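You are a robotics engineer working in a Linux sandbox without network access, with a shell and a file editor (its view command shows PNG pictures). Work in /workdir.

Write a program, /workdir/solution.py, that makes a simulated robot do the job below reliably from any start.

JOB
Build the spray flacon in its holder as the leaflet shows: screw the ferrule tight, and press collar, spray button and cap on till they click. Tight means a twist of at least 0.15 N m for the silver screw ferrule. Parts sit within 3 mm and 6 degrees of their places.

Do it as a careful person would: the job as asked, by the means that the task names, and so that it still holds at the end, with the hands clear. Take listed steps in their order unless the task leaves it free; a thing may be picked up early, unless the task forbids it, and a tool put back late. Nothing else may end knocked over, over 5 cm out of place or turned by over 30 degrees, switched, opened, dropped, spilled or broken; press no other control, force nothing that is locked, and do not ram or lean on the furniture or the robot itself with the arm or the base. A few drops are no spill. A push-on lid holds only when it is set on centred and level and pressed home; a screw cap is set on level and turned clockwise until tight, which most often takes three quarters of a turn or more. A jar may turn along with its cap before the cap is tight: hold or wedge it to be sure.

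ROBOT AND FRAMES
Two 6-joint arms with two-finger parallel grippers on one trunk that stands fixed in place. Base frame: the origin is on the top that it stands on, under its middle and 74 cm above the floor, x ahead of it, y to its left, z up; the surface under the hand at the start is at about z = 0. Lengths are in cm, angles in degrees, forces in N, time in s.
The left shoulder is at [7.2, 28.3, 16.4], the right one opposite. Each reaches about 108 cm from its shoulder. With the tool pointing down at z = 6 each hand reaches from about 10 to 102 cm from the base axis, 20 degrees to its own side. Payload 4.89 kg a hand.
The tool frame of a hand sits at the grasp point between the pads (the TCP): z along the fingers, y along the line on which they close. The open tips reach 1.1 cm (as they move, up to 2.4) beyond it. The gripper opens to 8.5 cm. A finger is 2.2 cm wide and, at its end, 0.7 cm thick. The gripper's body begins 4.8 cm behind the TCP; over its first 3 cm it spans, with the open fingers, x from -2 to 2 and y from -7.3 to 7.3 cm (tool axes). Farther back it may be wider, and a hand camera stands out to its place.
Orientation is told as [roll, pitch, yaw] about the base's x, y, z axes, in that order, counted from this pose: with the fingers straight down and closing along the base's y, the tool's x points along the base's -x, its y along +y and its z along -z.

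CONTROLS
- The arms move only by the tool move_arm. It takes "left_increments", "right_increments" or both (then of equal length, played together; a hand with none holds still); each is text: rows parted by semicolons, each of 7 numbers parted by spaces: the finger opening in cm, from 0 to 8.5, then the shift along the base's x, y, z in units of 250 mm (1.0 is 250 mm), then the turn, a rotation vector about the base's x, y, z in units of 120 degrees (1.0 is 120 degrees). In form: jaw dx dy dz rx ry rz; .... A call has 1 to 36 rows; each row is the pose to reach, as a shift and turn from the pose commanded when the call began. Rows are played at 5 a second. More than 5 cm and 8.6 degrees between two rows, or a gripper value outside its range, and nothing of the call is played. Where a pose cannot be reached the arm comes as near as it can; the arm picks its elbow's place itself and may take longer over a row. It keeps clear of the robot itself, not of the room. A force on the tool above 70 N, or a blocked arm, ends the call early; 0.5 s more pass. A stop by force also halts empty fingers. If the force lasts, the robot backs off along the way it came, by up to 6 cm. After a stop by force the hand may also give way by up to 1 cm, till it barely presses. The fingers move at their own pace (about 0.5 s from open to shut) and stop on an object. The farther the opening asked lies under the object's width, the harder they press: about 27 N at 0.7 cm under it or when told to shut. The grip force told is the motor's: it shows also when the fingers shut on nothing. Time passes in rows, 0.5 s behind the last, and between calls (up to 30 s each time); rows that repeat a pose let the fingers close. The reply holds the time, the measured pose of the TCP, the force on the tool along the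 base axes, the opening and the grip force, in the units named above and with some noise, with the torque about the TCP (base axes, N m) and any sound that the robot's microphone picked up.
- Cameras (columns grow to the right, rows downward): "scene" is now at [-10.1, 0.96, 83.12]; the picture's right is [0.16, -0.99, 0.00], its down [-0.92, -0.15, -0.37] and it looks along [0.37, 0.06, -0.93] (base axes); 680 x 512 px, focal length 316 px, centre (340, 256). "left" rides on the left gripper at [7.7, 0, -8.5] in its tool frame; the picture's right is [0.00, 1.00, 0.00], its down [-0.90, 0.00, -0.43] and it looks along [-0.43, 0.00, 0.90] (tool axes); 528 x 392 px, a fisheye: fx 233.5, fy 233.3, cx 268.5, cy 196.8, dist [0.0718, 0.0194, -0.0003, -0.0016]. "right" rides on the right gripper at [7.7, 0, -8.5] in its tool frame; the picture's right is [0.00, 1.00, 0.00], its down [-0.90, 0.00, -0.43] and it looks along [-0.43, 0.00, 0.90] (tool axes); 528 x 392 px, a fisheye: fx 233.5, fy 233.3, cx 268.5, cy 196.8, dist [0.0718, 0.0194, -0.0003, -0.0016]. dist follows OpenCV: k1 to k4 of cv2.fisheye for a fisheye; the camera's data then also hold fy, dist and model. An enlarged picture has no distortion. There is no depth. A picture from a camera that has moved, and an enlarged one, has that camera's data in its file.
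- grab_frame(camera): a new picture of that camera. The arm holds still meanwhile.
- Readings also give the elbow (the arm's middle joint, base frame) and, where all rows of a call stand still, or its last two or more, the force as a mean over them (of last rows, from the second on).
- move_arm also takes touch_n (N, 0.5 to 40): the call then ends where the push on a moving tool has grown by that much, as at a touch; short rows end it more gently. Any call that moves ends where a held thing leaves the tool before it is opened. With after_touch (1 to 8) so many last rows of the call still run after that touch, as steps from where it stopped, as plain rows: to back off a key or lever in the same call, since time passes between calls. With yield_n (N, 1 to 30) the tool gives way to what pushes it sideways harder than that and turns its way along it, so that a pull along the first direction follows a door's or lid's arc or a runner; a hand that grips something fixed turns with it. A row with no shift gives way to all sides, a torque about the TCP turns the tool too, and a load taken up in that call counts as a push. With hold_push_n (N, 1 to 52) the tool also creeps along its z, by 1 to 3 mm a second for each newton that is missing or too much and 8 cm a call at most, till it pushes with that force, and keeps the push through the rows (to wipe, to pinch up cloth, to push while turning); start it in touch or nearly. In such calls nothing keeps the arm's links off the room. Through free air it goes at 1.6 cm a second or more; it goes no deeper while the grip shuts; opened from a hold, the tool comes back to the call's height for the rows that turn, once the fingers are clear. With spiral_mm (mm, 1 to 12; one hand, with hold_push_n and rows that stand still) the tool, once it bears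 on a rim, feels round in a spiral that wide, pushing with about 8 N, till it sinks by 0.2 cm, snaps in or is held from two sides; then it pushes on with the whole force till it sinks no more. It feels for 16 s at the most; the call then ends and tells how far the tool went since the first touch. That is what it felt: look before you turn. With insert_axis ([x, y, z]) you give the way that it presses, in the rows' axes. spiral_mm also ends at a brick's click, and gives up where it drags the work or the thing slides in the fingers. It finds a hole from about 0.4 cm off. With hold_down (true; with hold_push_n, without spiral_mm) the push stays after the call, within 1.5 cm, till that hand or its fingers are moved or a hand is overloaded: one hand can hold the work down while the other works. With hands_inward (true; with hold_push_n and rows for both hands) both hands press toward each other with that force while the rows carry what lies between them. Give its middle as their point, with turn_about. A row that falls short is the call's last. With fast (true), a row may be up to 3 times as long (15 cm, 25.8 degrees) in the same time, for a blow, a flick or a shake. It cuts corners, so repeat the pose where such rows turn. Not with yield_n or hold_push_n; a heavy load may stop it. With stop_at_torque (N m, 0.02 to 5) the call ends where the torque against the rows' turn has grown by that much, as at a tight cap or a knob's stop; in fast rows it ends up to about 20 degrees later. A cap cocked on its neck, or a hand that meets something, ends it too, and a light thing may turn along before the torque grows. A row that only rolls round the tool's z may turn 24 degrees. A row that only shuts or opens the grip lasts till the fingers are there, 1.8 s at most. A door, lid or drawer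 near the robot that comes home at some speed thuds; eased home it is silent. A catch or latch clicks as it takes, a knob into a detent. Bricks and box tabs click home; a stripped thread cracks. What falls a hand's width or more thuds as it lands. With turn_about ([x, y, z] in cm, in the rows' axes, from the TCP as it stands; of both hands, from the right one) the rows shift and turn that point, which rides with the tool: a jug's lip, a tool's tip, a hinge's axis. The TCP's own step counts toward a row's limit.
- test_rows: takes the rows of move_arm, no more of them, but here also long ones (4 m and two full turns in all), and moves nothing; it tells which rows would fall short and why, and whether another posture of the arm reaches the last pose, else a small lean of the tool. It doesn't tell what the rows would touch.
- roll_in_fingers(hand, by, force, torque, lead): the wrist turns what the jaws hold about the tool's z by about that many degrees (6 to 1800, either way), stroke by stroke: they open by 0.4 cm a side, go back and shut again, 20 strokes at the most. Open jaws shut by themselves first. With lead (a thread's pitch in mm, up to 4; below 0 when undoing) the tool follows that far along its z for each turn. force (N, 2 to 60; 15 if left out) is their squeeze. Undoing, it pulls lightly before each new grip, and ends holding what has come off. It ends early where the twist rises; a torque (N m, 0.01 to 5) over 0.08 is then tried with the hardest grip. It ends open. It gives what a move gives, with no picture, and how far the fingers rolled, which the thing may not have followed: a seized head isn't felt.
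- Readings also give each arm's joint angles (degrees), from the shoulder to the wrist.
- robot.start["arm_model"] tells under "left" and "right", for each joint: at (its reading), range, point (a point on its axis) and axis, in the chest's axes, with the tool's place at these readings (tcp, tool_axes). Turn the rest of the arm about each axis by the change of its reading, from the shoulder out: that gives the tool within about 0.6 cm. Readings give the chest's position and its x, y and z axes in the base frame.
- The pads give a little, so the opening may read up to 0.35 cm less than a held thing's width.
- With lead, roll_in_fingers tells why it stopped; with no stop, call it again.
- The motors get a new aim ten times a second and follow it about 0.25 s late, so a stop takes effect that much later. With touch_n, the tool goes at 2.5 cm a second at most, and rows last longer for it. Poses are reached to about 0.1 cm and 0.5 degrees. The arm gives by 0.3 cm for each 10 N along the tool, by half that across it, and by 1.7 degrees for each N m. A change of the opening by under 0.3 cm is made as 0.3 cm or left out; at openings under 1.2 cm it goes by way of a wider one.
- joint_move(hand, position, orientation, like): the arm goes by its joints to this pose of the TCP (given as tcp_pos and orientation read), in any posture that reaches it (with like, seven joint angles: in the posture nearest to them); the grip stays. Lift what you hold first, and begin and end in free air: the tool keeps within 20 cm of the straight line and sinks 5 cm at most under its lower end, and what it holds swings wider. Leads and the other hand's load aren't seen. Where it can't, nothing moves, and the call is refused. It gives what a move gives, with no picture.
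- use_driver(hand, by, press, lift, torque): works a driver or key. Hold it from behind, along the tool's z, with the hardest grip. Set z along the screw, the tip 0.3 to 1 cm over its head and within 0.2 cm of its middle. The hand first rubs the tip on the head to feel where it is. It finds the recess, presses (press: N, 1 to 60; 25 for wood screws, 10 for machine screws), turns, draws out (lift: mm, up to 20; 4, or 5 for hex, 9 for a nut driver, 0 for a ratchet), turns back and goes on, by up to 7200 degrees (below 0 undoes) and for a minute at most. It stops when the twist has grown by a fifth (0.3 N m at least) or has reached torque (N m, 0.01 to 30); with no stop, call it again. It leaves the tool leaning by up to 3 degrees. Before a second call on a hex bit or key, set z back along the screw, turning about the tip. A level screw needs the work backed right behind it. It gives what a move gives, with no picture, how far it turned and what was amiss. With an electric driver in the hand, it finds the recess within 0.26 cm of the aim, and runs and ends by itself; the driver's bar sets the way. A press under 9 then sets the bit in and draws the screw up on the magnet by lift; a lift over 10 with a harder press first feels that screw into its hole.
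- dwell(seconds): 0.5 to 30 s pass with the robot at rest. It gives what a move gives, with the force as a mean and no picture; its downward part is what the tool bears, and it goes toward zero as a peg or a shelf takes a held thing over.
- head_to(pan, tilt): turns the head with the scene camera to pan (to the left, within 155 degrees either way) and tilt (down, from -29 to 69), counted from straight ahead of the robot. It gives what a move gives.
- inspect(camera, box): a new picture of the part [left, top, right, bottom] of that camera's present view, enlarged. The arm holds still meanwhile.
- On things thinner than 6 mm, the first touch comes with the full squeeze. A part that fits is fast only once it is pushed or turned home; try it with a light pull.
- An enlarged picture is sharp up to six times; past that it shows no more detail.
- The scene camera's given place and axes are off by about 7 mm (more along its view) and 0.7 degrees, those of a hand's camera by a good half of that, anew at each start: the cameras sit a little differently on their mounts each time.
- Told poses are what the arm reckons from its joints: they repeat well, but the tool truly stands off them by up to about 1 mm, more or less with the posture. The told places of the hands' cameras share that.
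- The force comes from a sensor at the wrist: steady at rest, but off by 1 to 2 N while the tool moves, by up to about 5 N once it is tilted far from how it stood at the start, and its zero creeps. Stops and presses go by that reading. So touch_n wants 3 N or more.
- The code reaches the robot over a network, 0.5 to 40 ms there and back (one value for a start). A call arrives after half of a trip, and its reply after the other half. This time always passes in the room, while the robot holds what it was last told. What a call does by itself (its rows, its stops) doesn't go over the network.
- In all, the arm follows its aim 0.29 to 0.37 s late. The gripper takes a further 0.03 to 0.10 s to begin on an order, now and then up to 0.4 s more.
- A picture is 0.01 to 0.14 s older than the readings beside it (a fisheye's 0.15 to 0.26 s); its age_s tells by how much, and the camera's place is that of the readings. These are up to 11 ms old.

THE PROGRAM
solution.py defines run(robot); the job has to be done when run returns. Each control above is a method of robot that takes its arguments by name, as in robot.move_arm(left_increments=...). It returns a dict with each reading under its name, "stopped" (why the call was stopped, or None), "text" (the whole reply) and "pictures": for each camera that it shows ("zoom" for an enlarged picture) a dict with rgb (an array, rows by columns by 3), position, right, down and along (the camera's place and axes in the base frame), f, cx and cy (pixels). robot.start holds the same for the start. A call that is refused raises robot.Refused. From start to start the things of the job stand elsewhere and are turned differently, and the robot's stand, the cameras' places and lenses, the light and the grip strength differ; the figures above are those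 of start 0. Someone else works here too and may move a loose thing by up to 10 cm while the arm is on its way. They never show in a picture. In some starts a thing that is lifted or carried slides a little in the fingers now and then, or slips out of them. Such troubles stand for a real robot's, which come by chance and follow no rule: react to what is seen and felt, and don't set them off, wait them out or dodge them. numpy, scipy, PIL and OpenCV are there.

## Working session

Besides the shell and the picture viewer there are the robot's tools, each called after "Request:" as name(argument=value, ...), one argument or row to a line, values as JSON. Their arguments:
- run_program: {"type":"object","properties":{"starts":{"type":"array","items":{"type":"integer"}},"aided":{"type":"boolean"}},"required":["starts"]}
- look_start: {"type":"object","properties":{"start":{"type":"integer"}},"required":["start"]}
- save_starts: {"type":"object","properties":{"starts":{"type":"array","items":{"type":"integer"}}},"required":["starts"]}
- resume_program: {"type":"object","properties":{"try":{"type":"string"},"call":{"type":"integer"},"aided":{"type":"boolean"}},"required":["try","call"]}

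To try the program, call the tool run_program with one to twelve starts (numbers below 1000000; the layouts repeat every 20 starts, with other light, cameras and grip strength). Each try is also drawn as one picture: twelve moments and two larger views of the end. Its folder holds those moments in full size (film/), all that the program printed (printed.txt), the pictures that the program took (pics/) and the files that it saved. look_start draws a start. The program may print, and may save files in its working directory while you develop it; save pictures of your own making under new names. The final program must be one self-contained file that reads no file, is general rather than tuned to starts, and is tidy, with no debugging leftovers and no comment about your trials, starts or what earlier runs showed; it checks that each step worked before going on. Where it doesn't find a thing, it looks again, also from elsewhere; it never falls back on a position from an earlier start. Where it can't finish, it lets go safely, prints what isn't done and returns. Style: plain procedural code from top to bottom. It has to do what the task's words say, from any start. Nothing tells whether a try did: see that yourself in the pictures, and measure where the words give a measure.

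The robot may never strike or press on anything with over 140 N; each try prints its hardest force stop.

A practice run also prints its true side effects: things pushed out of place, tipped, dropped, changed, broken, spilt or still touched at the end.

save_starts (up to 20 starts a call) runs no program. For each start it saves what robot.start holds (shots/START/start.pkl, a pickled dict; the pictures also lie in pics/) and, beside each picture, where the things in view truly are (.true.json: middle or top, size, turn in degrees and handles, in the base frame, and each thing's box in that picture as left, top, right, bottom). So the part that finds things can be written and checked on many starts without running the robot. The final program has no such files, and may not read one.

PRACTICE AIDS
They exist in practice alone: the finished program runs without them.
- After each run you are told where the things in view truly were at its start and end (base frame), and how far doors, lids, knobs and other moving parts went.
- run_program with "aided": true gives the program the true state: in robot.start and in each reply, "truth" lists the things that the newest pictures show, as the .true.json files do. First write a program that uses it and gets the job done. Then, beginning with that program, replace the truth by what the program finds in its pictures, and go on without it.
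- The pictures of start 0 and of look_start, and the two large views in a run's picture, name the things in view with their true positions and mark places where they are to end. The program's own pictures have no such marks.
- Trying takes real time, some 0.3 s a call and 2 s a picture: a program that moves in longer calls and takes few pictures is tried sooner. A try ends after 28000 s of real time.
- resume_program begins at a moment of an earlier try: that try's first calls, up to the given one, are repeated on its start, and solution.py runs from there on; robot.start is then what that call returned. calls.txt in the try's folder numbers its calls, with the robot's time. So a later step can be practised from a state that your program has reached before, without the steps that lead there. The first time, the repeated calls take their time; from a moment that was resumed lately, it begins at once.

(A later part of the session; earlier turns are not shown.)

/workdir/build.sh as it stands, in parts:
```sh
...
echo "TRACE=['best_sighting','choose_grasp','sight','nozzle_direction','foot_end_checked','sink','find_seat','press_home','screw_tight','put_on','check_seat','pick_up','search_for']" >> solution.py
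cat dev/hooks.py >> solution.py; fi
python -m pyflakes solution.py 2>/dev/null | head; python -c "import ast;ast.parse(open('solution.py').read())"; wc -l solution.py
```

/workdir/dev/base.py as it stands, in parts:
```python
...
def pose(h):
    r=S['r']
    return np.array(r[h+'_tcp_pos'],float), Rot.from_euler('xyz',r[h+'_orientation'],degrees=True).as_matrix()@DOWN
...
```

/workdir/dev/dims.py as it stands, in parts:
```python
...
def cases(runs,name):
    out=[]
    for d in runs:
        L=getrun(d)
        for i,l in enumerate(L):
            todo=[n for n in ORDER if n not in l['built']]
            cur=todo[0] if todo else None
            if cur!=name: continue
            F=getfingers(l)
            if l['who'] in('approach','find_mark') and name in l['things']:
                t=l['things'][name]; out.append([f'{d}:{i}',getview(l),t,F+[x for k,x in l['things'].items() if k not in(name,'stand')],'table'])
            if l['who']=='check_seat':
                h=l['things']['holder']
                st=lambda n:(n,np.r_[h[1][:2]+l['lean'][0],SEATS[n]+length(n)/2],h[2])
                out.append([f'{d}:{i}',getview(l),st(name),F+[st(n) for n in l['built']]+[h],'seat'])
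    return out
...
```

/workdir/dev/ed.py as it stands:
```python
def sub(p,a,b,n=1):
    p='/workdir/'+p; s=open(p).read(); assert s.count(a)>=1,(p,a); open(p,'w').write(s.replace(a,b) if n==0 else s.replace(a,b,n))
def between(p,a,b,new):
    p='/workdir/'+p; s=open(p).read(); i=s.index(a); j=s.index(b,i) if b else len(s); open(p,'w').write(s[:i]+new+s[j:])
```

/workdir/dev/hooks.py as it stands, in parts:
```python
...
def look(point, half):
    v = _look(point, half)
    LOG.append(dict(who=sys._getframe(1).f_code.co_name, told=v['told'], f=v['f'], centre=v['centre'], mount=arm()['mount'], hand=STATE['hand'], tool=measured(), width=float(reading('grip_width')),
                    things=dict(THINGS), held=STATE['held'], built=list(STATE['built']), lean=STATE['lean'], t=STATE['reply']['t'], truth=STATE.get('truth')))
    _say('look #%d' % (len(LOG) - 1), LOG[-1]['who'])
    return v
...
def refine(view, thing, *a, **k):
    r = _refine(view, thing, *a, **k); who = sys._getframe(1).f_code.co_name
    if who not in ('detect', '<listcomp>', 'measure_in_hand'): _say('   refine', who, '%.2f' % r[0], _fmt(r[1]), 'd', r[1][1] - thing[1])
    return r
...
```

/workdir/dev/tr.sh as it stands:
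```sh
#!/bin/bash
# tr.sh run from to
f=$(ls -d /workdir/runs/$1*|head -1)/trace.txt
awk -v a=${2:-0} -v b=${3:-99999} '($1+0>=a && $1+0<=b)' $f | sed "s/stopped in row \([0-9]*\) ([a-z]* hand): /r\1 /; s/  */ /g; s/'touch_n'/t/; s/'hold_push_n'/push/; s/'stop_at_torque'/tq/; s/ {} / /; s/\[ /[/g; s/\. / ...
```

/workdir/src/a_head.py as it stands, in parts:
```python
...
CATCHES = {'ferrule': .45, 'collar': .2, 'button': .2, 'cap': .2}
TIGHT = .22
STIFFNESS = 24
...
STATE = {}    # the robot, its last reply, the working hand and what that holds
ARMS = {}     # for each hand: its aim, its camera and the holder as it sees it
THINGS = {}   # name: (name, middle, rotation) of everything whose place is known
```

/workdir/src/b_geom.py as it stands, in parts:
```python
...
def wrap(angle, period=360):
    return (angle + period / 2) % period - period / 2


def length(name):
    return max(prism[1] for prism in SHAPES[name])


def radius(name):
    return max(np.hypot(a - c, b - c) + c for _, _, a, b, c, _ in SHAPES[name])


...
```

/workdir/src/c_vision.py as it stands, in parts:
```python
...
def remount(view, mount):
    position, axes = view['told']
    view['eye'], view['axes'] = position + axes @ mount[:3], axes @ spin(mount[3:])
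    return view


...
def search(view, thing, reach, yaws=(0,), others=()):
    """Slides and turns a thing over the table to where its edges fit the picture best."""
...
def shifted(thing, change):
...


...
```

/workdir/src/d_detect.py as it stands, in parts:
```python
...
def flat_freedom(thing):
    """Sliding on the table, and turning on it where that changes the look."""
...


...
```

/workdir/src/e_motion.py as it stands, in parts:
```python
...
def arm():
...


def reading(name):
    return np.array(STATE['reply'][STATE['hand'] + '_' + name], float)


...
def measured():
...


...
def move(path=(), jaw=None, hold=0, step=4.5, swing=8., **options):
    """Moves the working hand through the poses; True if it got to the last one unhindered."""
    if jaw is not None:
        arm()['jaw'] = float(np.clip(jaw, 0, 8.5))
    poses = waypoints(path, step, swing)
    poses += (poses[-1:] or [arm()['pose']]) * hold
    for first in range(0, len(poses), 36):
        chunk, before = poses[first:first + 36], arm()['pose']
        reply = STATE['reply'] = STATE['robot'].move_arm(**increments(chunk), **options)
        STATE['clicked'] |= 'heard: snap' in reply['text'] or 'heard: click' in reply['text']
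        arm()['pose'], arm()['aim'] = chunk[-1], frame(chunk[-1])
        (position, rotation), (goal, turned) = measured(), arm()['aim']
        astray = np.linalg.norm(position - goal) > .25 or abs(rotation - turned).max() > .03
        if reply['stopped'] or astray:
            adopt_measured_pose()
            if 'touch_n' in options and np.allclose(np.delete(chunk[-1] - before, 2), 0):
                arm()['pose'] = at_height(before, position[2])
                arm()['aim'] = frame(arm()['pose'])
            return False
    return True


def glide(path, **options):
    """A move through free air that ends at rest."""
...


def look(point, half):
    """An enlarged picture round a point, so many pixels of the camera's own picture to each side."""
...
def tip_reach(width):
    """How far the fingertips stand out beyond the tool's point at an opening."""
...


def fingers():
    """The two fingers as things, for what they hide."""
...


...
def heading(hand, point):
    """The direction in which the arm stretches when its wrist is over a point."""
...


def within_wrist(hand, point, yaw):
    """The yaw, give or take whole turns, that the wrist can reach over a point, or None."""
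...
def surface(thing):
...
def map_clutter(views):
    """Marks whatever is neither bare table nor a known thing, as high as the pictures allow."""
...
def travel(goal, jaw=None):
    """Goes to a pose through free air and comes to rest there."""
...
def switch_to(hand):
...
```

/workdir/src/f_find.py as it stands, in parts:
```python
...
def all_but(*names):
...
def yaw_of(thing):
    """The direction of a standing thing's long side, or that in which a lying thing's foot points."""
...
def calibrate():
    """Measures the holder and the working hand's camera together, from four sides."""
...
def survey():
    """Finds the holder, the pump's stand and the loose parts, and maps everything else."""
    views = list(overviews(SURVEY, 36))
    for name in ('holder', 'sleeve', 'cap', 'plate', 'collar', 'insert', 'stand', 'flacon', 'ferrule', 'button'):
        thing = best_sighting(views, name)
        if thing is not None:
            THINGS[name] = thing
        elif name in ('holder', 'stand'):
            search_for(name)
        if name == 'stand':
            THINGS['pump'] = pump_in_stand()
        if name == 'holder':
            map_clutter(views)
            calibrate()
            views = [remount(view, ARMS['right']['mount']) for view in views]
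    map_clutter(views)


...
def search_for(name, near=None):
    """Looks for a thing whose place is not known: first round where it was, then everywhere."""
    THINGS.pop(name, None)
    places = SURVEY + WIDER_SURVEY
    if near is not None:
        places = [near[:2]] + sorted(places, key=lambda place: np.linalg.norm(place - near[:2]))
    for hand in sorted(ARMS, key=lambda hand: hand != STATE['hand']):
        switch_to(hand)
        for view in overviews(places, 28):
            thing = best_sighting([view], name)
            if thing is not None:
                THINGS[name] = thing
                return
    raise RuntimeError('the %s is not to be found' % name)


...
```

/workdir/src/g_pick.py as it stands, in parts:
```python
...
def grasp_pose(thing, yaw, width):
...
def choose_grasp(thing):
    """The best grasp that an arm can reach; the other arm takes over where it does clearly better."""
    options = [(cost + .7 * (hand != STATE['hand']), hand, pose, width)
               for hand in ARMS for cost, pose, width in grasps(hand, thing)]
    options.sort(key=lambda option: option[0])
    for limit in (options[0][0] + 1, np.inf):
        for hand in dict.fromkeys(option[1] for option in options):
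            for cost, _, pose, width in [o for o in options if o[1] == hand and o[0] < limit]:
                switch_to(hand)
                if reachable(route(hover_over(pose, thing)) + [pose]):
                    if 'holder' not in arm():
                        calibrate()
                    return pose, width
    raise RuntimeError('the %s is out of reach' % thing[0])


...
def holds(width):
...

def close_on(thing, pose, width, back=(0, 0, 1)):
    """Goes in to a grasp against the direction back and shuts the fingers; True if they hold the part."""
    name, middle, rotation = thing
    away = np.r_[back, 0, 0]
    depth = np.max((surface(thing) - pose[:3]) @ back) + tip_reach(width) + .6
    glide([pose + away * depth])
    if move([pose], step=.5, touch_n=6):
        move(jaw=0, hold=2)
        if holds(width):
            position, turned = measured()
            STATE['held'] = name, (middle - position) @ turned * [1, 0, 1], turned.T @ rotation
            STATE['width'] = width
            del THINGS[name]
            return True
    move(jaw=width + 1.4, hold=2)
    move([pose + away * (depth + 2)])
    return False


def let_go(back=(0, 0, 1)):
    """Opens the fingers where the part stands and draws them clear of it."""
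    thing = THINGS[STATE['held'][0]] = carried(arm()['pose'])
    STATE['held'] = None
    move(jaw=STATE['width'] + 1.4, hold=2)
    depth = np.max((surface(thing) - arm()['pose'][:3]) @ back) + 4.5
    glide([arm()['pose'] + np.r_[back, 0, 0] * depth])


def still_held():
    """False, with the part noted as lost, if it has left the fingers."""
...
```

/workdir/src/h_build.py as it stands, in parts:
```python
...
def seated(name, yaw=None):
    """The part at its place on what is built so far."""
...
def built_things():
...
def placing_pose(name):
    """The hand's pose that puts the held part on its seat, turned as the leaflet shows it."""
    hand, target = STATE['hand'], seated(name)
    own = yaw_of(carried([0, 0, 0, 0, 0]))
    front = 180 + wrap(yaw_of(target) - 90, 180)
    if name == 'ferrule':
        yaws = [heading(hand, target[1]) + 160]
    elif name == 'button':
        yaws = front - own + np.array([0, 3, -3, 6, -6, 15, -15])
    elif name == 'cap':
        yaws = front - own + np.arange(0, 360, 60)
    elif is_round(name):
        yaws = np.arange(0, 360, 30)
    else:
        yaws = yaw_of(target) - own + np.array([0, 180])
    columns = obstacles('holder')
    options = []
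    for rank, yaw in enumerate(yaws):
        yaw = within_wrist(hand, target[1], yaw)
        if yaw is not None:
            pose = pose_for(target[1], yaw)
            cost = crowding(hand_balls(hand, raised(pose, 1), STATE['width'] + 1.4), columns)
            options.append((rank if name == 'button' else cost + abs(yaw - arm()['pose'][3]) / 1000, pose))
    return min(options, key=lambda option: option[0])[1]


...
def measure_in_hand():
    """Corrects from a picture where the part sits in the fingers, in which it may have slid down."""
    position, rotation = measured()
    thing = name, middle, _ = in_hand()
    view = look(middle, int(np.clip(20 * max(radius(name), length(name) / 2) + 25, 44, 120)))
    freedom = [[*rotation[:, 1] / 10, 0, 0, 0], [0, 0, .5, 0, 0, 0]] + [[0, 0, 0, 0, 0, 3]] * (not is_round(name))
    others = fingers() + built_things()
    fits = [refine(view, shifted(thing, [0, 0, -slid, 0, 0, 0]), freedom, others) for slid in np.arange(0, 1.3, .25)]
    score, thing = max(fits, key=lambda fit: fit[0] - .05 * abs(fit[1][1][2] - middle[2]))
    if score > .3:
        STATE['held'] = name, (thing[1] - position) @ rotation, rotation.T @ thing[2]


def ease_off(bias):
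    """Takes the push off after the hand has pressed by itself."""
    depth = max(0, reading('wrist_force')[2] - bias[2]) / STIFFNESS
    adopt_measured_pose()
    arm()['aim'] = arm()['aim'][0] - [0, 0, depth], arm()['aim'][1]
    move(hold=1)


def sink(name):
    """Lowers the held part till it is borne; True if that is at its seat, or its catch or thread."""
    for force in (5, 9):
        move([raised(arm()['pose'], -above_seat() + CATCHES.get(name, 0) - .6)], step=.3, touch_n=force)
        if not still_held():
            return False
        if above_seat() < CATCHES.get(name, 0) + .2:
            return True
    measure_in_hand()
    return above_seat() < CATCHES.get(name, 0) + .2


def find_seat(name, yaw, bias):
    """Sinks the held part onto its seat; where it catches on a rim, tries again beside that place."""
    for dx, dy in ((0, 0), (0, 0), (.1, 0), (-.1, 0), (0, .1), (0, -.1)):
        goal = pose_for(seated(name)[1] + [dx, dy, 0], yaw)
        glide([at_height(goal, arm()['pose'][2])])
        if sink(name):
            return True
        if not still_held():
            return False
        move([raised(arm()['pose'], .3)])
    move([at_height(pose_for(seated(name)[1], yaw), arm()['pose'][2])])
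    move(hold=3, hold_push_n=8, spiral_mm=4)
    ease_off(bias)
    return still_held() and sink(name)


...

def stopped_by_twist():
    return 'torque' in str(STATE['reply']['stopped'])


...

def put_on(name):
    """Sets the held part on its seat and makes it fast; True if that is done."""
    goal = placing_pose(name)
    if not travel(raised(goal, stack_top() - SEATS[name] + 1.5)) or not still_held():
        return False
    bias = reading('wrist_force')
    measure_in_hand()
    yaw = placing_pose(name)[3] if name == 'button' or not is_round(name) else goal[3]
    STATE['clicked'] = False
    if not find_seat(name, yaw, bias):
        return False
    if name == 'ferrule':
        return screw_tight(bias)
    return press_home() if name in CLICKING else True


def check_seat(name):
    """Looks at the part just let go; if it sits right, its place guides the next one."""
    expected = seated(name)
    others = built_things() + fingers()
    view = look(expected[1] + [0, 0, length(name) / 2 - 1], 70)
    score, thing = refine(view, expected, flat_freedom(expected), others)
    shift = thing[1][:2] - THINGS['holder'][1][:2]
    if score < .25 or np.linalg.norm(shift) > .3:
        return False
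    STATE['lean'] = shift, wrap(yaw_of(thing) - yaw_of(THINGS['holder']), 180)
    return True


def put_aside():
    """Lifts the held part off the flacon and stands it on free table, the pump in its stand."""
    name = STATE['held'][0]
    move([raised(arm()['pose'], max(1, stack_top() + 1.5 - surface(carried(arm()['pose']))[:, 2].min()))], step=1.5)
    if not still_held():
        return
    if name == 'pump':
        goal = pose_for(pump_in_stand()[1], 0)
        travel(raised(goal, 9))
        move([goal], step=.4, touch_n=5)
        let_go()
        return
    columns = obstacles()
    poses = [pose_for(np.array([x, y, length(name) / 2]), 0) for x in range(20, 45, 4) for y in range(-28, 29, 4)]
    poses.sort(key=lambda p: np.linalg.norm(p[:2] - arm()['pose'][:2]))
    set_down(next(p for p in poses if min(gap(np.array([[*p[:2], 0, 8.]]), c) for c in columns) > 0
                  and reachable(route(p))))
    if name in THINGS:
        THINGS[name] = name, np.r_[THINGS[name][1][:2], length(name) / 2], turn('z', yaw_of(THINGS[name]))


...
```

```bash
cd /workdir && python - <<'E'
exec(open('dev/ed.py').read())
between('src/h_build.py','def ease_off','def sink','')
sub('src/h_build.py',"    ease_off(bias)\n    return still_held() and sink(name)","    return still_held() and sink(name)")
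sub('src/h_build.py',"def find_seat(name, yaw, bias)","def find_seat(name, yaw)")
sub('src/h_build.py',"find_seat(name, yaw, bias)","find_seat(name, yaw)")
sub('src/h_build.py',"    bias = reading('wrist_force')\n","")
sub('src/h_build.py',"return screw_tight(bias)","return screw_tight()")
between('src/h_build.py','def stopped_by_twist','def put_on','''def stroke(by, **options):
    """Turns the gripped ferrule; how far it went clockwise, and whether the twist stopped it."""
    start = arm()['pose']
    move([start - [0, 0, 0, by, 0]], **options)
    return start[3] - arm()['pose'][3], 'torque' in str(STATE['reply']['stopped'])


def grip_afresh(wound):
    """Opens, winds the wrist that far anticlockwise from its middle and takes the ferrule again."""
    move(jaw=STATE['width'] + 1.4, hold=1)
    ferrule = shifted(seated('ferrule'), [0, 0, .2, 0, 0, 0])
    glide([grasp_pose(ferrule, heading(STATE['hand'], ferrule[1]) + wound, STATE['width'])], swing=20)
    move(jaw=0, hold=2)
    return holds(STATE['width'])


def screw_tight():
    """Turns the ferrule clockwise, stroke by stroke, till the twist is well over what tight asks."""
    turned, snug = 0, False
    for _ in range(12):
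        if snug:
            more, stopped = stroke(90, swing=3, stop_at_torque=TIGHT)
        else:
            more, stopped = stroke(288, swing=8, hold_push_n=4, stop_at_torque=.08)
        turned += more
        if snug and stopped:
            if turned > THREAD_ANGLE * .7:
                return True
            # Binding so early means that it is cocked: back it off till it lies level again.
            while turned > -45 and grip_afresh(-150):
                turned += min(-45, stroke(max(-288, -turned - 60), swing=8)[0])
            turned = 0
        snug = stopped and not snug
        if not grip_afresh(150):
            break
    let_go()
    raise RuntimeError('the ferrule does not get tight')


''')
sub('src/h_build.py',"heading(hand, target[1]) + 160","heading(hand, target[1]) + 150")
sub('src/a_head.py',"TIGHT = .22","THREAD_ANGLE = 720\nTIGHT = .22")
sub('src/e_motion.py',"        if reply['stopped'] or astray:\n","        if reply['stopped'] or astray or 'hold_push_n' in options:\n")
sub('src/g_pick.py',"""                    if 'holder' not in arm():
                        calibrate()
""","")
sub('src/f_find.py',"""            views = [remount(view, ARMS['right']['mount']) for view in views]
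    map_clutter(views)
""","""            views = [remount(view, arm()['mount']) for view in views]
    map_clutter(views)
    switch_to(other_hand())
    calibrate()
""")
sub('src/e_motion.py',"def reading(name)","""def other_hand():
    return 'left' if STATE['hand'] == 'right' else 'right'


def reading(name)""")
sub('src/f_find.py',"for hand in sorted(ARMS, key=lambda hand: hand != STATE['hand']):","for hand in (STATE['hand'], other_hand()):")
between('src/g_pick.py','def close_on','def let_go','''def close_look(thing):
    return look(thing[1], int(np.clip(20 * max(radius(thing[0]), length(thing[0]) / 2) + 25, 44, 120)))


def between_fingers(thing):
    """The part as a picture shows it between the open fingers, or None if it is not there."""
    score, seen = refine(close_look(thing), thing, flat_freedom(thing), all_but(thing[0], 'stand') + fingers())
    return seen if score > .3 and np.linalg.norm(seen[1] - thing[1]) < .35 else None


def close_on(thing, pose, width, back=(0, 0, 1)):
    """Goes in to a grasp against the direction back and shuts the fingers; True if they hold the part."""
    away = np.r_[back, 0, 0]
    depth = np.max((surface(thing) - pose[:3]) @ back) + tip_reach(width) + .6
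    glide([pose + away * depth])
    seen = move([pose], step=.5, hold=2, touch_n=6) and between_fingers(thing)
    if seen:
        move(jaw=0, hold=2)
        if holds(width):
            name, middle, rotation = seen
            position, turned = measured()
            STATE['held'] = name, (middle - position) @ turned * [1, 0, 1], turned.T @ rotation
            STATE['width'] = width
            del THINGS[name]
            return True
        move(jaw=width + 1.4, hold=2)
    move([pose + away * (depth + 2)])
    return False


''')
sub('src/h_build.py',"    view = look(middle, int(np.clip(20 * max(radius(name), length(name) / 2) + 25, 44, 120)))\n","    view = close_look(thing)\n")
between('src/h_build.py','def check_seat','def put_aside','''def check_seat(name):
    """Looks at the part just let go; if it sits right, its place guides the next one."""
    expected, start = seated(name), arm()['pose']
    for turned in (0, 90, -90):
        yaw = within_wrist(STATE['hand'], start, start[3] + turned)
        if turned and (yaw is None or not travel(np.r_[start[:3], yaw, 0])):
            continue
        others = built_things() + fingers()
        view = look(expected[1] + [0, 0, length(name) / 2 - 1], 70)
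        thing = search(view, expected, .4, others=others)[1] if turned else expected
        score, thing = refine(view, thing, flat_freedom(thing), others)
        shift = thing[1][:2] - THINGS['holder'][1][:2]
        if score > .35 and np.linalg.norm(shift) < .33:
            STATE['lean'] = np.clip(shift, -.13, .13), wrap(yaw_of(thing) - yaw_of(THINGS['holder']), 180)
            return True
    return False


''')
sub('dev/hooks.py',"who=sys._getframe(1).f_code.co_name, told","who=sys._getframe(2 if sys._getframe(1).f_code.co_name == 'close_look' else 1).f_code.co_name, told")
sub('dev/dims.py',"('approach','find_mark')","('approach','find_mark','between_fingers')")
E
./build.sh
```

```text
1396 solution.py
```

Request:
run_program(
  starts=[42,43,44,45,46,47],
  aided=true,
)

```text
start 42: the program ran to its end; ended at 343 s after 187 calls; force stops 0; side effects: none; picture: runs/019_start42/film.png
truly, at the start (base frame, cm): leather sleeve middle [22.4, 23.4, 1.8], turned 126.0 degrees; square flacon middle [28.1, 10.6, 4.5], turned 49.0 degrees; gold shoulder plate middle [19.3, 7.3, 0.6], turned 154.0 degrees; blue neck insert middle [27.4, -19.0, 0.8], turned -167.0 degrees; dip tube pump middle [37.0, 10.5, 5.8], turned -90.0 degrees; silver screw ferrule middle [32.4, -19.0, 1.3], turned 159.0 degrees; gold collar middle [8.6, -1.1, 1.6], turned 166.0 degrees; black spray button middle [18.1, -29.3, 0.7], turned -22.0 degrees; walnut cap middle [28.8, -40.6, 1.9], turned 44.0 degrees; flacon leaflet middle [49.9, -14.2, 13.3], turned -85.0 degrees; red hose coupling middle [32.9, 38.5, 0.8], turned -90.0 degrees
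truly, at the end (base frame, cm): leather sleeve middle [28.0, -3.5, 2.6], turned 90.0 degrees; square flacon middle [28.0, -3.6, 5.7], turned 90.0 degrees; gold shoulder plate middle [28.0, -3.5, 8.1], turned 90.0 degrees; blue neck insert middle [28.0, -3.5, 10.0], turned 149.0 degrees; dip tube pump middle [28.0, -3.5, 7.7], turned -92.0 degrees; silver screw ferrule middle [28.0, -3.6, 10.4], turned -108.0 degrees; gold collar middle [28.0, -3.6, 10.3], turned -179.0 degrees; black spray button middle [28.0, -3.5, 12.9], turned -90.0 degrees; walnut cap middle [28.8, -40.6, 1.9], turned 44.0 degrees; flacon leaflet middle [49.9, -14.2, 13.3], turned -85.0 degrees
Stopped: there is no room to stand the cap up.
Not mounted: cap. real 496 cpu 25

start 43: the program ran to its end; ended at 302 s after 183 calls; force stops 0; side effects: none; picture: runs/019_start43/film.png
truly, at the start (base frame, cm): leather sleeve middle [46.9, 22.2, 1.8], turned -5.0 degrees; square flacon middle [24.5, 23.1, 4.5], turned 104.0 degrees; gold shoulder plate middle [4.2, 9.9, 0.6], turned -57.0 degrees; blue neck insert middle [37.5, 12.8, 0.8], turned -28.0 degrees; dip tube pump middle [37.0, 20.5, 5.8], turned -90.0 degrees; silver screw ferrule middle [14.7, -6.1, 1.3], turned 178.0 degrees; gold collar middle [15.4, -13.1, 1.6], turned 135.0 degrees; black spray button middle [30.8, -24.4, 0.7], turned 131.0 degrees; walnut cap middle [16.5, 6.8, 1.9], turned -53.0 degrees; flacon leaflet middle [53.9, -6.6, 13.3], turned -88.0 degrees; red hose coupling middle [32.9, 48.5, 0.8], turned -90.0 degrees; red hose coupling middle [32.9, 58.5, 0.8], turned -90.0 degrees; blue hose coupling middle [32.9, 66.5, 0.8], turned -90.0 degrees
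truly, at the end (base frame, cm): leather sleeve middle [28.0, 6.5, 2.6], turned -91.0 degrees; square flacon middle [28.0, 6.4, 5.7], turned 89.0 degrees; gold shoulder plate middle [28.1, 6.5, 8.1], turned -91.0 degrees; blue neck insert middle [28.1, 6.4, 10.0], turned -28.0 degrees; dip tube pump middle [28.1, 6.4, 7.7], turned -91.0 degrees; silver screw ferrule middle [28.0, 6.4, 10.4], turned 53.0 degrees; gold collar middle [28.0, 6.4, 10.3], turned 121.0 degrees; black spray button middle [28.1, 6.4, 12.9], turned -96.0 degrees; walnut cap middle [16.5, 6.8, 1.9], turned -53.0 degrees; flacon leaflet middle [53.9, -6.6, 13.3], turned -88.0 degrees
Stopped: there is no room to stand the cap up.
Not mounted: cap. real 503 cpu 26

start 44: the program ran to its end; ended at 352 s after 227 calls; force stops 0; side effects: none; picture: runs/019_start44/film.png
truly, at the start (base frame, cm): leather sleeve middle [20.0, 8.9, 1.8], turned -102.0 degrees; square flacon middle [22.9, -12.3, 4.5], turned 140.0 degrees; gold shoulder plate middle [39.5, -9.0, 0.6], turned -41.0 degrees; blue neck insert middle [28.8, -24.1, 0.8], turned -94.0 degrees; dip tube pump middle [37.0, 10.5, 5.8], turned -90.0 degrees; silver screw ferrule middle [12.0, -25.2, 1.3], turned -57.0 degrees; gold collar middle [14.7, -1.5, 1.6], turned -168.0 degrees; black spray button middle [31.6, 7.8, 0.7], turned 41.0 degrees; walnut cap middle [35.9, -22.7, 1.9], turned -80.0 degrees; flacon leaflet middle [54.8, -13.6, 13.3], turned -92.0 degrees; red hose coupling middle [32.9, 38.5, 0.8], turned -90.0 degrees
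truly, at the end (base frame, cm): leather sleeve middle [28.0, -3.5, 2.6], turned -90.0 degrees; square flacon middle [28.0, -3.6, 5.7], turned 91.0 degrees; gold shoulder plate middle [28.0, -3.5, 8.1], turned -89.0 degrees; blue neck insert middle [28.0, -3.6, 10.0], turned -93.0 degrees; dip tube pump middle [28.0, -3.6, 7.7], turned -89.0 degrees; silver screw ferrule middle [28.0, -3.6, 10.4], turned 126.0 degrees; gold collar middle [28.0, -3.6, 10.3], turned -167.0 degrees; black spray button middle [28.0, -3.6, 12.9], turned -74.0 degrees; walnut cap middle [28.0, -3.6, 11.8], turned 30.0 degrees; flacon leaflet middle [54.8, -13.6, 13.3], turned -92.0 degrees
The flacon is built. real 587 cpu 29

start 45: the program ran to its end; ended at 153 s after 101 calls; force stops 0; side effects: none; picture: runs/019_start45/film.png
truly, at the start (base frame, cm): leather sleeve middle [10.2, 21.6, 1.8], turned -53.0 degrees; square flacon middle [30.3, -1.9, 4.5], turned 8.0 degrees; gold shoulder plate middle [21.1, -13.4, 0.6], turned -58.0 degrees; blue neck insert middle [16.4, -6.0, 0.8], turned -114.0 degrees; dip tube pump middle [32.0, 15.5, 5.8], turned -90.0 degrees; silver screw ferrule middle [30.8, 11.5, 1.3], turned -168.0 degrees; gold collar middle [9.8, -18.1, 1.6], turned 7.0 degrees; walnut cap middle [16.6, -31.4, 1.9], turned 54.0 degrees; flacon leaflet middle [49.4, -4.6, 13.3], turned -93.0 degrees
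truly, at the end (base frame, cm): leather sleeve middle [10.2, 21.6, 1.8], turned -53.0 degrees; square flacon middle [30.3, -1.9, 4.5], turned 8.0 degrees; gold shoulder plate middle [21.1, -13.4, 0.6], turned -58.0 degrees; blue neck insert middle [16.4, -6.0, 0.8], turned -114.0 degrees; dip tube pump middle [32.0, 15.5, 5.8], turned -90.0 degrees; silver screw ferrule middle [30.8, 11.5, 1.3], turned -168.0 degrees; gold collar middle [9.8, -18.1, 1.6], turned 7.0 degrees; black spray button middle [11.8, 9.6, 0.7], turned 43.0 degrees; walnut cap middle [16.6, -31.4, 1.9], turned 54.0 degrees; red hose coupling middle [27.9, 43.5, 0.8], turned -90.0 degrees; red hose coupling middle [27.9, 53.5, 0.8], turned -90.0 degrees; flacon leaflet middle [49.4, -4.6, 13.3], turned -93.0 degrees
Stopped: the sleeve does not go on.
Not mounted: sleeve, flacon, plate, insert, pump, ferrule, collar, button, cap. real 211 cpu 20

start 46: the program ran to its end; ended at 432 s after 247 calls; force stops 0; side effects: none; picture: runs/019_start46/film.png
truly, at the start (base frame, cm): leather sleeve middle [40.0, 13.8, 1.8], turned -149.0 degrees; square flacon middle [20.6, 3.8, 4.5], turned 81.0 degrees; gold shoulder plate middle [36.4, 27.1, 0.6], turned -75.0 degrees; blue neck insert middle [24.6, 17.9, 0.8], turned 117.0 degrees; dip tube pump middle [47.0, 10.5, 5.8], turned -90.0 degrees; silver screw ferrule middle [29.8, -1.7, 1.3], turned 49.0 degrees; gold collar middle [22.8, -22.6, 1.6], turned 90.0 degrees; walnut cap middle [21.2, -3.9, 1.9], turned 126.0 degrees; flacon leaflet middle [60.3, 2.3, 13.3], turned -89.0 degrees; red hose coupling middle [42.9, 38.5, 0.8], turned -90.0 degrees; red hose coupling middle [42.9, 48.5, 0.8], turned -90.0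 degrees; blue hose coupling middle [42.9, 56.5, 0.8], turned -90.0 degrees
truly, at the end (base frame, cm): leather sleeve middle [38.0, -3.5, 2.6], turned -91.0 degrees; square flacon middle [38.0, -3.5, 5.7], turned 90.0 degrees; gold shoulder plate middle [38.0, -3.5, 8.1], turned -90.0 degrees; dip tube pump middle [38.0, -3.4, 7.7], turned -92.0 degrees; gold collar middle [38.0, -3.5, 10.3], turned 91.0 degrees; walnut cap middle [38.0, -3.5, 11.8], turned 153.0 degrees; flacon leaflet middle [60.3, 2.3, 13.3], turned -89.0 degrees
The flacon is built. real 663 cpu 30

start 47: the program ran to its end; ended at 208 s after 149 calls; force stops 0; side effects: none; picture: runs/019_start47/film.png
truly, at the start (base frame, cm): leather sleeve middle [47.3, 31.5, 1.8], turned 123.0 degrees; square flacon middle [36.4, 25.5, 4.5], turned 140.0 degrees; gold shoulder plate middle [29.7, -8.7, 0.6], turned 153.0 degrees; blue neck insert middle [22.3, 5.5, 0.8], turned 53.0 degrees; dip tube pump middle [47.0, 15.5, 5.8], turned -90.0 degrees; silver screw ferrule middle [42.7, -11.0, 1.3], turned -108.0 degrees; gold collar middle [17.5, -1.9, 1.6], turned 53.0 degrees; black spray button middle [48.3, -18.7, 0.7], turned -86.0 degrees; walnut cap middle [27.8, 6.6, 1.9], turned -92.0 degrees; flacon leaflet middle [62.3, -1.8, 13.3], turned -88.0 degrees; red hose coupling middle [42.9, 43.5, 0.8], turned -90.0 degrees; red hose coupling middle [42.9, 53.5, 0.8], turned -90.0 degrees; blue hose coupling middle [42.9, 61.5, 0.8], turned -90.0 degrees
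truly, at the end (base frame, cm): leather sleeve middle [38.0, 1.5, 2.6], turned 90.0 degrees; square flacon middle [38.0, 1.5, 5.7], turned 91.0 degrees; gold shoulder plate middle [38.0, 1.5, 8.1], turned 92.0 degrees; blue neck insert middle [38.1, 1.5, 10.0], turned 52.0 degrees; dip tube pump middle [47.0, 15.5, 5.8], turned -90.0 degrees; silver screw ferrule middle [42.7, -11.0, 1.3], turned -108.0 degrees; gold collar middle [17.5, -1.9, 1.6], turned 53.0 degrees; black spray button middle [48.3, -18.7, 0.7], turned -86.0 degrees; walnut cap middle [27.8, 6.6, 1.9], turned -92.0 degrees; flacon leaflet middle [62.3, -1.8, 13.3], turned -88.0 degrees; red hose coupling middle [42.9, 43.5, 0.8], turned -90.0 degrees; red hose coupling middle [42.9, 53.5, 0.8], turned -90.0 degrees
Stopped: the pump does not go on.
Not mounted: pump, ferrule, collar, button, cap. real 291 cpu 25
```

```bash
cd /workdir; dev/tr.sh 019_start45 | tail -32 | cut -c1-170 | head -20; echo; dev/tr.sh 019_start47 | tail -24 | head -14| cut -c1-170; echo;  dev/tr.sh 019_start42 | tail -14 | cut -c1-170; echo; dev/tr.sh 019_start43 | tail -12 | cut -c1-170; for s in 42 43 44 46; do dev/tr.sh 019_start$s | grep -E "nozzle_dir|in hand button|find_seat \(button|check_seat .*button@"| cut -c1-170; done
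```

```text
 135.0 sight (view, sleeve) -> sleeve@[11.68 19.4 1.78] y128.4 t0.0
 136.6 mv r [11.68 19.4 6.39 -51.56 0] [11.68, 19.4, 6.35] [-0.1, 0.0, -51.3] F [0.0, 0.1, 0.5] T 0.03 w 5.33 0.1 
 138.7 mv r [11.68 19.4 4.14 -51.56 0] {t: 6} [11.69, 19.42, 4.1] [-0.1, 0.0, -51.3] F [0.2, -0.3, 0.9] T 0.01 w 5.33 0.3 
 138.7 look #26 between_fingers
 138.7 refine between_fingers 0.25 sleeve@[11.67 19.42 1.78] y129.0 t0.0 d [-0.01 0.02 0]
 139.7 mv r [11.68 19.4 8.39 -51.56 0] [11.7, 19.43, 8.39] [0.1, 0.1, -51.7] F [0.1, 0.0, -0.6] T -0.01 w 5.33 0.1 
 139.7 pick_up (sleeve) -> False
 139.7 choose_grasp (sleeve@[11.68 19.4 1.78] y128.4 t0.0) -> ([11.68 19.4 4.14 -51.56 0], 3.90)
 141.1 mv r [11.68 19.4 9.05 -51.56 0] [11.69, 19.44, 9.08] [0.1, 0.1, -51.7] F [0.2, -0.3, -0.5] T -0.01 w 5.33 0.0 
 141.1 look #27 approach
 141.1 refine sight 0.64 sleeve@[11.63 19.41 1.78] y128.5 t0.0 d [-0.05 0.01 0]
 141.1 sight (view, sleeve) -> sleeve@[11.63 19.41 1.78] y128.5 t0.0
 142.6 mv r [11.63 19.41 6.39 -51.5 0] [11.62, 19.42, 6.39] [0.1, 0.1, -51.7] F [-0.1, -0.3, 0.6] T 0.03 w 5.33 0.0 
 144.7 mv r [11.63 19.41 4.14 -51.5 0] {t: 6} [11.61, 19.44, 4.16] [0.1, 0.1, -51.2] F [0.0, -0.2, 0.6] T 0.02 w 5.33 0.0 
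 144.7 look #28 between_fingers
 144.7 refine between_fingers 0.27 sleeve@[11.64 19.41 1.78] y128.9 t0.0 d [0.01 -0 0]
 145.8 mv r [11.63 19.41 8.39 -51.5 0] [11.62, 19.38, 8.34] [0.1, 0.2, -51.2] F [0.0, 0.1, 0.0] T 0.01 w 5.33 0.0 
 145.8 pick_up (sleeve) -> False
 145.8 choose_grasp (sleeve@[11.63 19.41 1.78] y128.5 t0.0) -> ([11.63 19.41 4.14 -51.5 0], 3.90)
 147.2 mv r [11.63 19.41 9.05 -51.5 0] [11.62, 19.38, 9.07] [0.1, 0.1, -51.2] F [-0.1, -0.3, -0.6] T -0.02 w 5.33 0.1 

 195.7 refine sight 0.80 stand@[47.09 15.51 3.88] y0.0 t0.0 d [0.02 0.03 0]
 195.7 refine sight 0.23 pump@[47.11 15.45 5.75] y0.0 t0.0 d [0.02 -0.06 0]
 195.7 sight (view, pump) -> pump@[47.11 15.45 5.75] y0.0 t0.0
 197.2 mv l [47.11 15.45 13.89 -30 0] [47.1, 15.45, 13.89] [0.0, 0.1, -30.0] F [-0.2, -0.1, 0.3] T 0.01 w 3.21 0.0 
 199.4 mv l [47.11 15.45 11.14 -30 0] {t: 6} [47.09, 15.43, 11.18] [0.0, 0.1, -30.0] F [-0.1, 0.0, 0.0] T 0.02 w 3.21 0.2 
 199.4 look #41 between_fingers
 199.4 refine between_fingers 0.16 pump@[47.07 15.45 5.75] y0.0 t0.0 d [-0.04 0 0]
 200.6 mv l [47.11 15.45 15.89 -30 0] [47.07, 15.47, 15.87] [0.0, 0.0, -30.0] F [0.0, 0.3, -0.9] T 0.01 w 3.21 0.0 
 200.6 pick_up (pump) -> False
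 200.6 choose_grasp (pump@[47.11 15.45 5.75] y0.0 t0.0) -> ([47.11 15.45 11.14 -30 0], 1.84)
 202.1 mv l [47.11 15.45 16.4 -30 0] [47.09, 15.49, 16.38] [0.0, 0.1, -30.0] F [-0.5, 0.0, -0.8] T -0.01 w 3.21 0.1 
 202.1 look #42 approach
 202.1 refine sight 0.79 stand@[47.09 15.49 3.88] y0.0 t0.0 d [-0 -0.02 0]
 202.1 refine sight 0.26 pump@[47.07 15.46 5.75] y0.0 t0.0 d [-0.02 -0.03 0]

 338.5 mv l [28.92 -40.69 9.38 -137.06 0] [28.93, -40.71, 9.36] [-0.2, 0.2, -136.8] F [1.6, -0.1, 0.3] T 0.0 w 5.31 0.1 
 338.5 look #45 approach
 338.5 refine sight 0.78 cap@[28.81 -40.71 1.95] y43.7 t90.0 d [0.01 -0.02 0]
 338.5 sight (view, cap) -> cap@[28.81 -40.71 1.95] y43.7 t90.0
 340.1 mv l [31.85 -37.97 9.38 -137.06 0] [31.83, -38.02, 9.34] [0.1, -0.2, -137.4] F [0.9, -0.3, 0.0] T -0.01 w 5.31 0.1 
 340.1 look #46 foot_end_checked
 340.1 refine foot_end_checked 0.72 cap@[28.82 -40.7 1.95] y44.4 t90.0 d [0.01 0 0]
 340.1 foot_end_checked (cap@[28.81 -40.71 1.95] y43.7 t90.0) -> cap@[28.82 -40.7 1.95] y44.4 t90.0
 340.1 unreachable left [20.63 -26.76 15.48 -67.09 -30]
 340.1 unreachable left [25.83 16.74 12.9 51.09 60]
 340.1 unreachable left [19.79 9.26 15.48 51.09 -30]
Stopped: there is no room to stand the cap up.
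 343.3 mv l [31.85 -37.97 17.38 -137.06 0] [31.87, -37.91, 17.39] [0.1, 0.2, -136.9] F [1.1, -0.2, 0.1] T -0.01 w 5.31 0.0 
Not mounted: cap.

 293.9 choose_grasp (cap@[16.68 6.77 1.95] y127.2 t90.0) -> ([16.68 6.77 2.99 -52.77 0], 3.90)
 298.8 mv l [16.68 6.77 9.38 -52.77 0] [16.63, 6.76, 9.38] [-0.2, -0.1, -52.6] F [0.6, 0.5, 1.2] T -0.02 w 5.36 0.1 
 298.8 look #47 approach
 298.8 refine sight 0.52 cap@[16.52 6.67 1.95] y127.8 t90.0 d [0.06 0.01 0]
 298.8 sight (view, cap) -> cap@[16.52 6.67 1.95] y127.8 t90.0
 300.3 mv l [14.26 9.96 9.38 -52.77 0] [14.23, 9.92, 9.38] [-0.2, -0.1, -52.6] F [0.8, -0.2, 1.1] T -0.01 w 5.36 0.1 
 300.3 look #48 foot_end_checked
 300.3 refine foot_end_checked 0.66 cap@[16.44 6.8 1.95] y-52.8 t90.0 d [-0.08 0.13 0]
 300.3 foot_end_checked (cap@[16.52 6.67 1.95] y127.8 t90.0) -> cap@[16.44 6.8 1.95] y-52.8 t90.0
Stopped: there is no room to stand the cap up.
 302.4 mv l [14.26 9.96 17.38 -52.77 0] [14.34, 9.94, 17.4] [0.0, -0.3, -52.6] F [0.5, 0.5, 0.4] T -0.02 w 5.36 0.0 
Not mounted: cap.
 312.0 nozzle_direction (view, button@[18.06 -29.29 0.66] y0.0 t0.0) -> -112.10
 322.8 in hand button@[27.97 -3.53 15.03] y179.7 t0.1 d [-0.02 0.05 -0.01] dyaw 0.0 above 2.17 [([27.9, -3.6, 15.1], 0)]
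 328.2 find_seat (button, 21.65) -> True
 332.6 refine check_seat 0.79 button@[28.07 -3.54 12.86] y89.7 t0.0 d [0.08 -0.01 0]
 274.5 nozzle_direction (view, button@[30.73 -24.34 0.66] y0.0 t0.0) -> 49.01
 286.1 in hand button@[27.91 6.53 15.07] y-178.2 t0.2 d [-0.08 0.03 0.06] dyaw 0.0 above 2.21 [([28.0, 6.5, 15.1], 0)]
 290.0 find_seat (button, 72.93) -> True
 293.9 refine check_seat 0.75 button@[28.01 6.48 12.86] y91.9 t0.0 d [0.04 -0.03 0]
 267.6 nozzle_direction (view, button@[31.77 7.7 0.66] y0.0 t0.0) -> -63.97
 278.8 in hand button@[28.14 -3.6 15.09] y-178.4 t0.3 d [-0.04 -0.01 0.02] dyaw 0.0 above 2.23 [([28.1, -3.5, 15.1], 0)]
 282.7 find_seat (button, -69.67) -> True
 286.8 refine check_seat 0.73 button@[28.2 -3.6 12.86] y91.6 t0.0 d [0.06 -0.06 0]
 337.4 nozzle_direction (view, button@[14.78 -4.8 0.66] y0.0 t0.0) -> None
 341.9 nozzle_direction (view, button@[14.8 -4.85 0.66] y0.0 t0.0) -> None
 347.8 nozzle_direction (view, button@[14.74 -4.84 0.66] y0.0 t0.0) -> None
 352.2 nozzle_direction (view, button@[14.77 -4.88 0.66] y0.0 t0.0) -> 66.91
 371.3 in hand button@[38.1 -3.49 14.97] y-177.1 t0.3 d [0.02 -0.05 -0.09] dyaw 0.0 above 2.11 [([38.1, -3.4, 15.1], 0)]
 375.4 find_seat (button, -154.34) -> True
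 379.9 refine check_seat 0.81 button@[38.04 -3.47 12.86] y92.7 t0.0 d [-0.01 -0.01 0]
```

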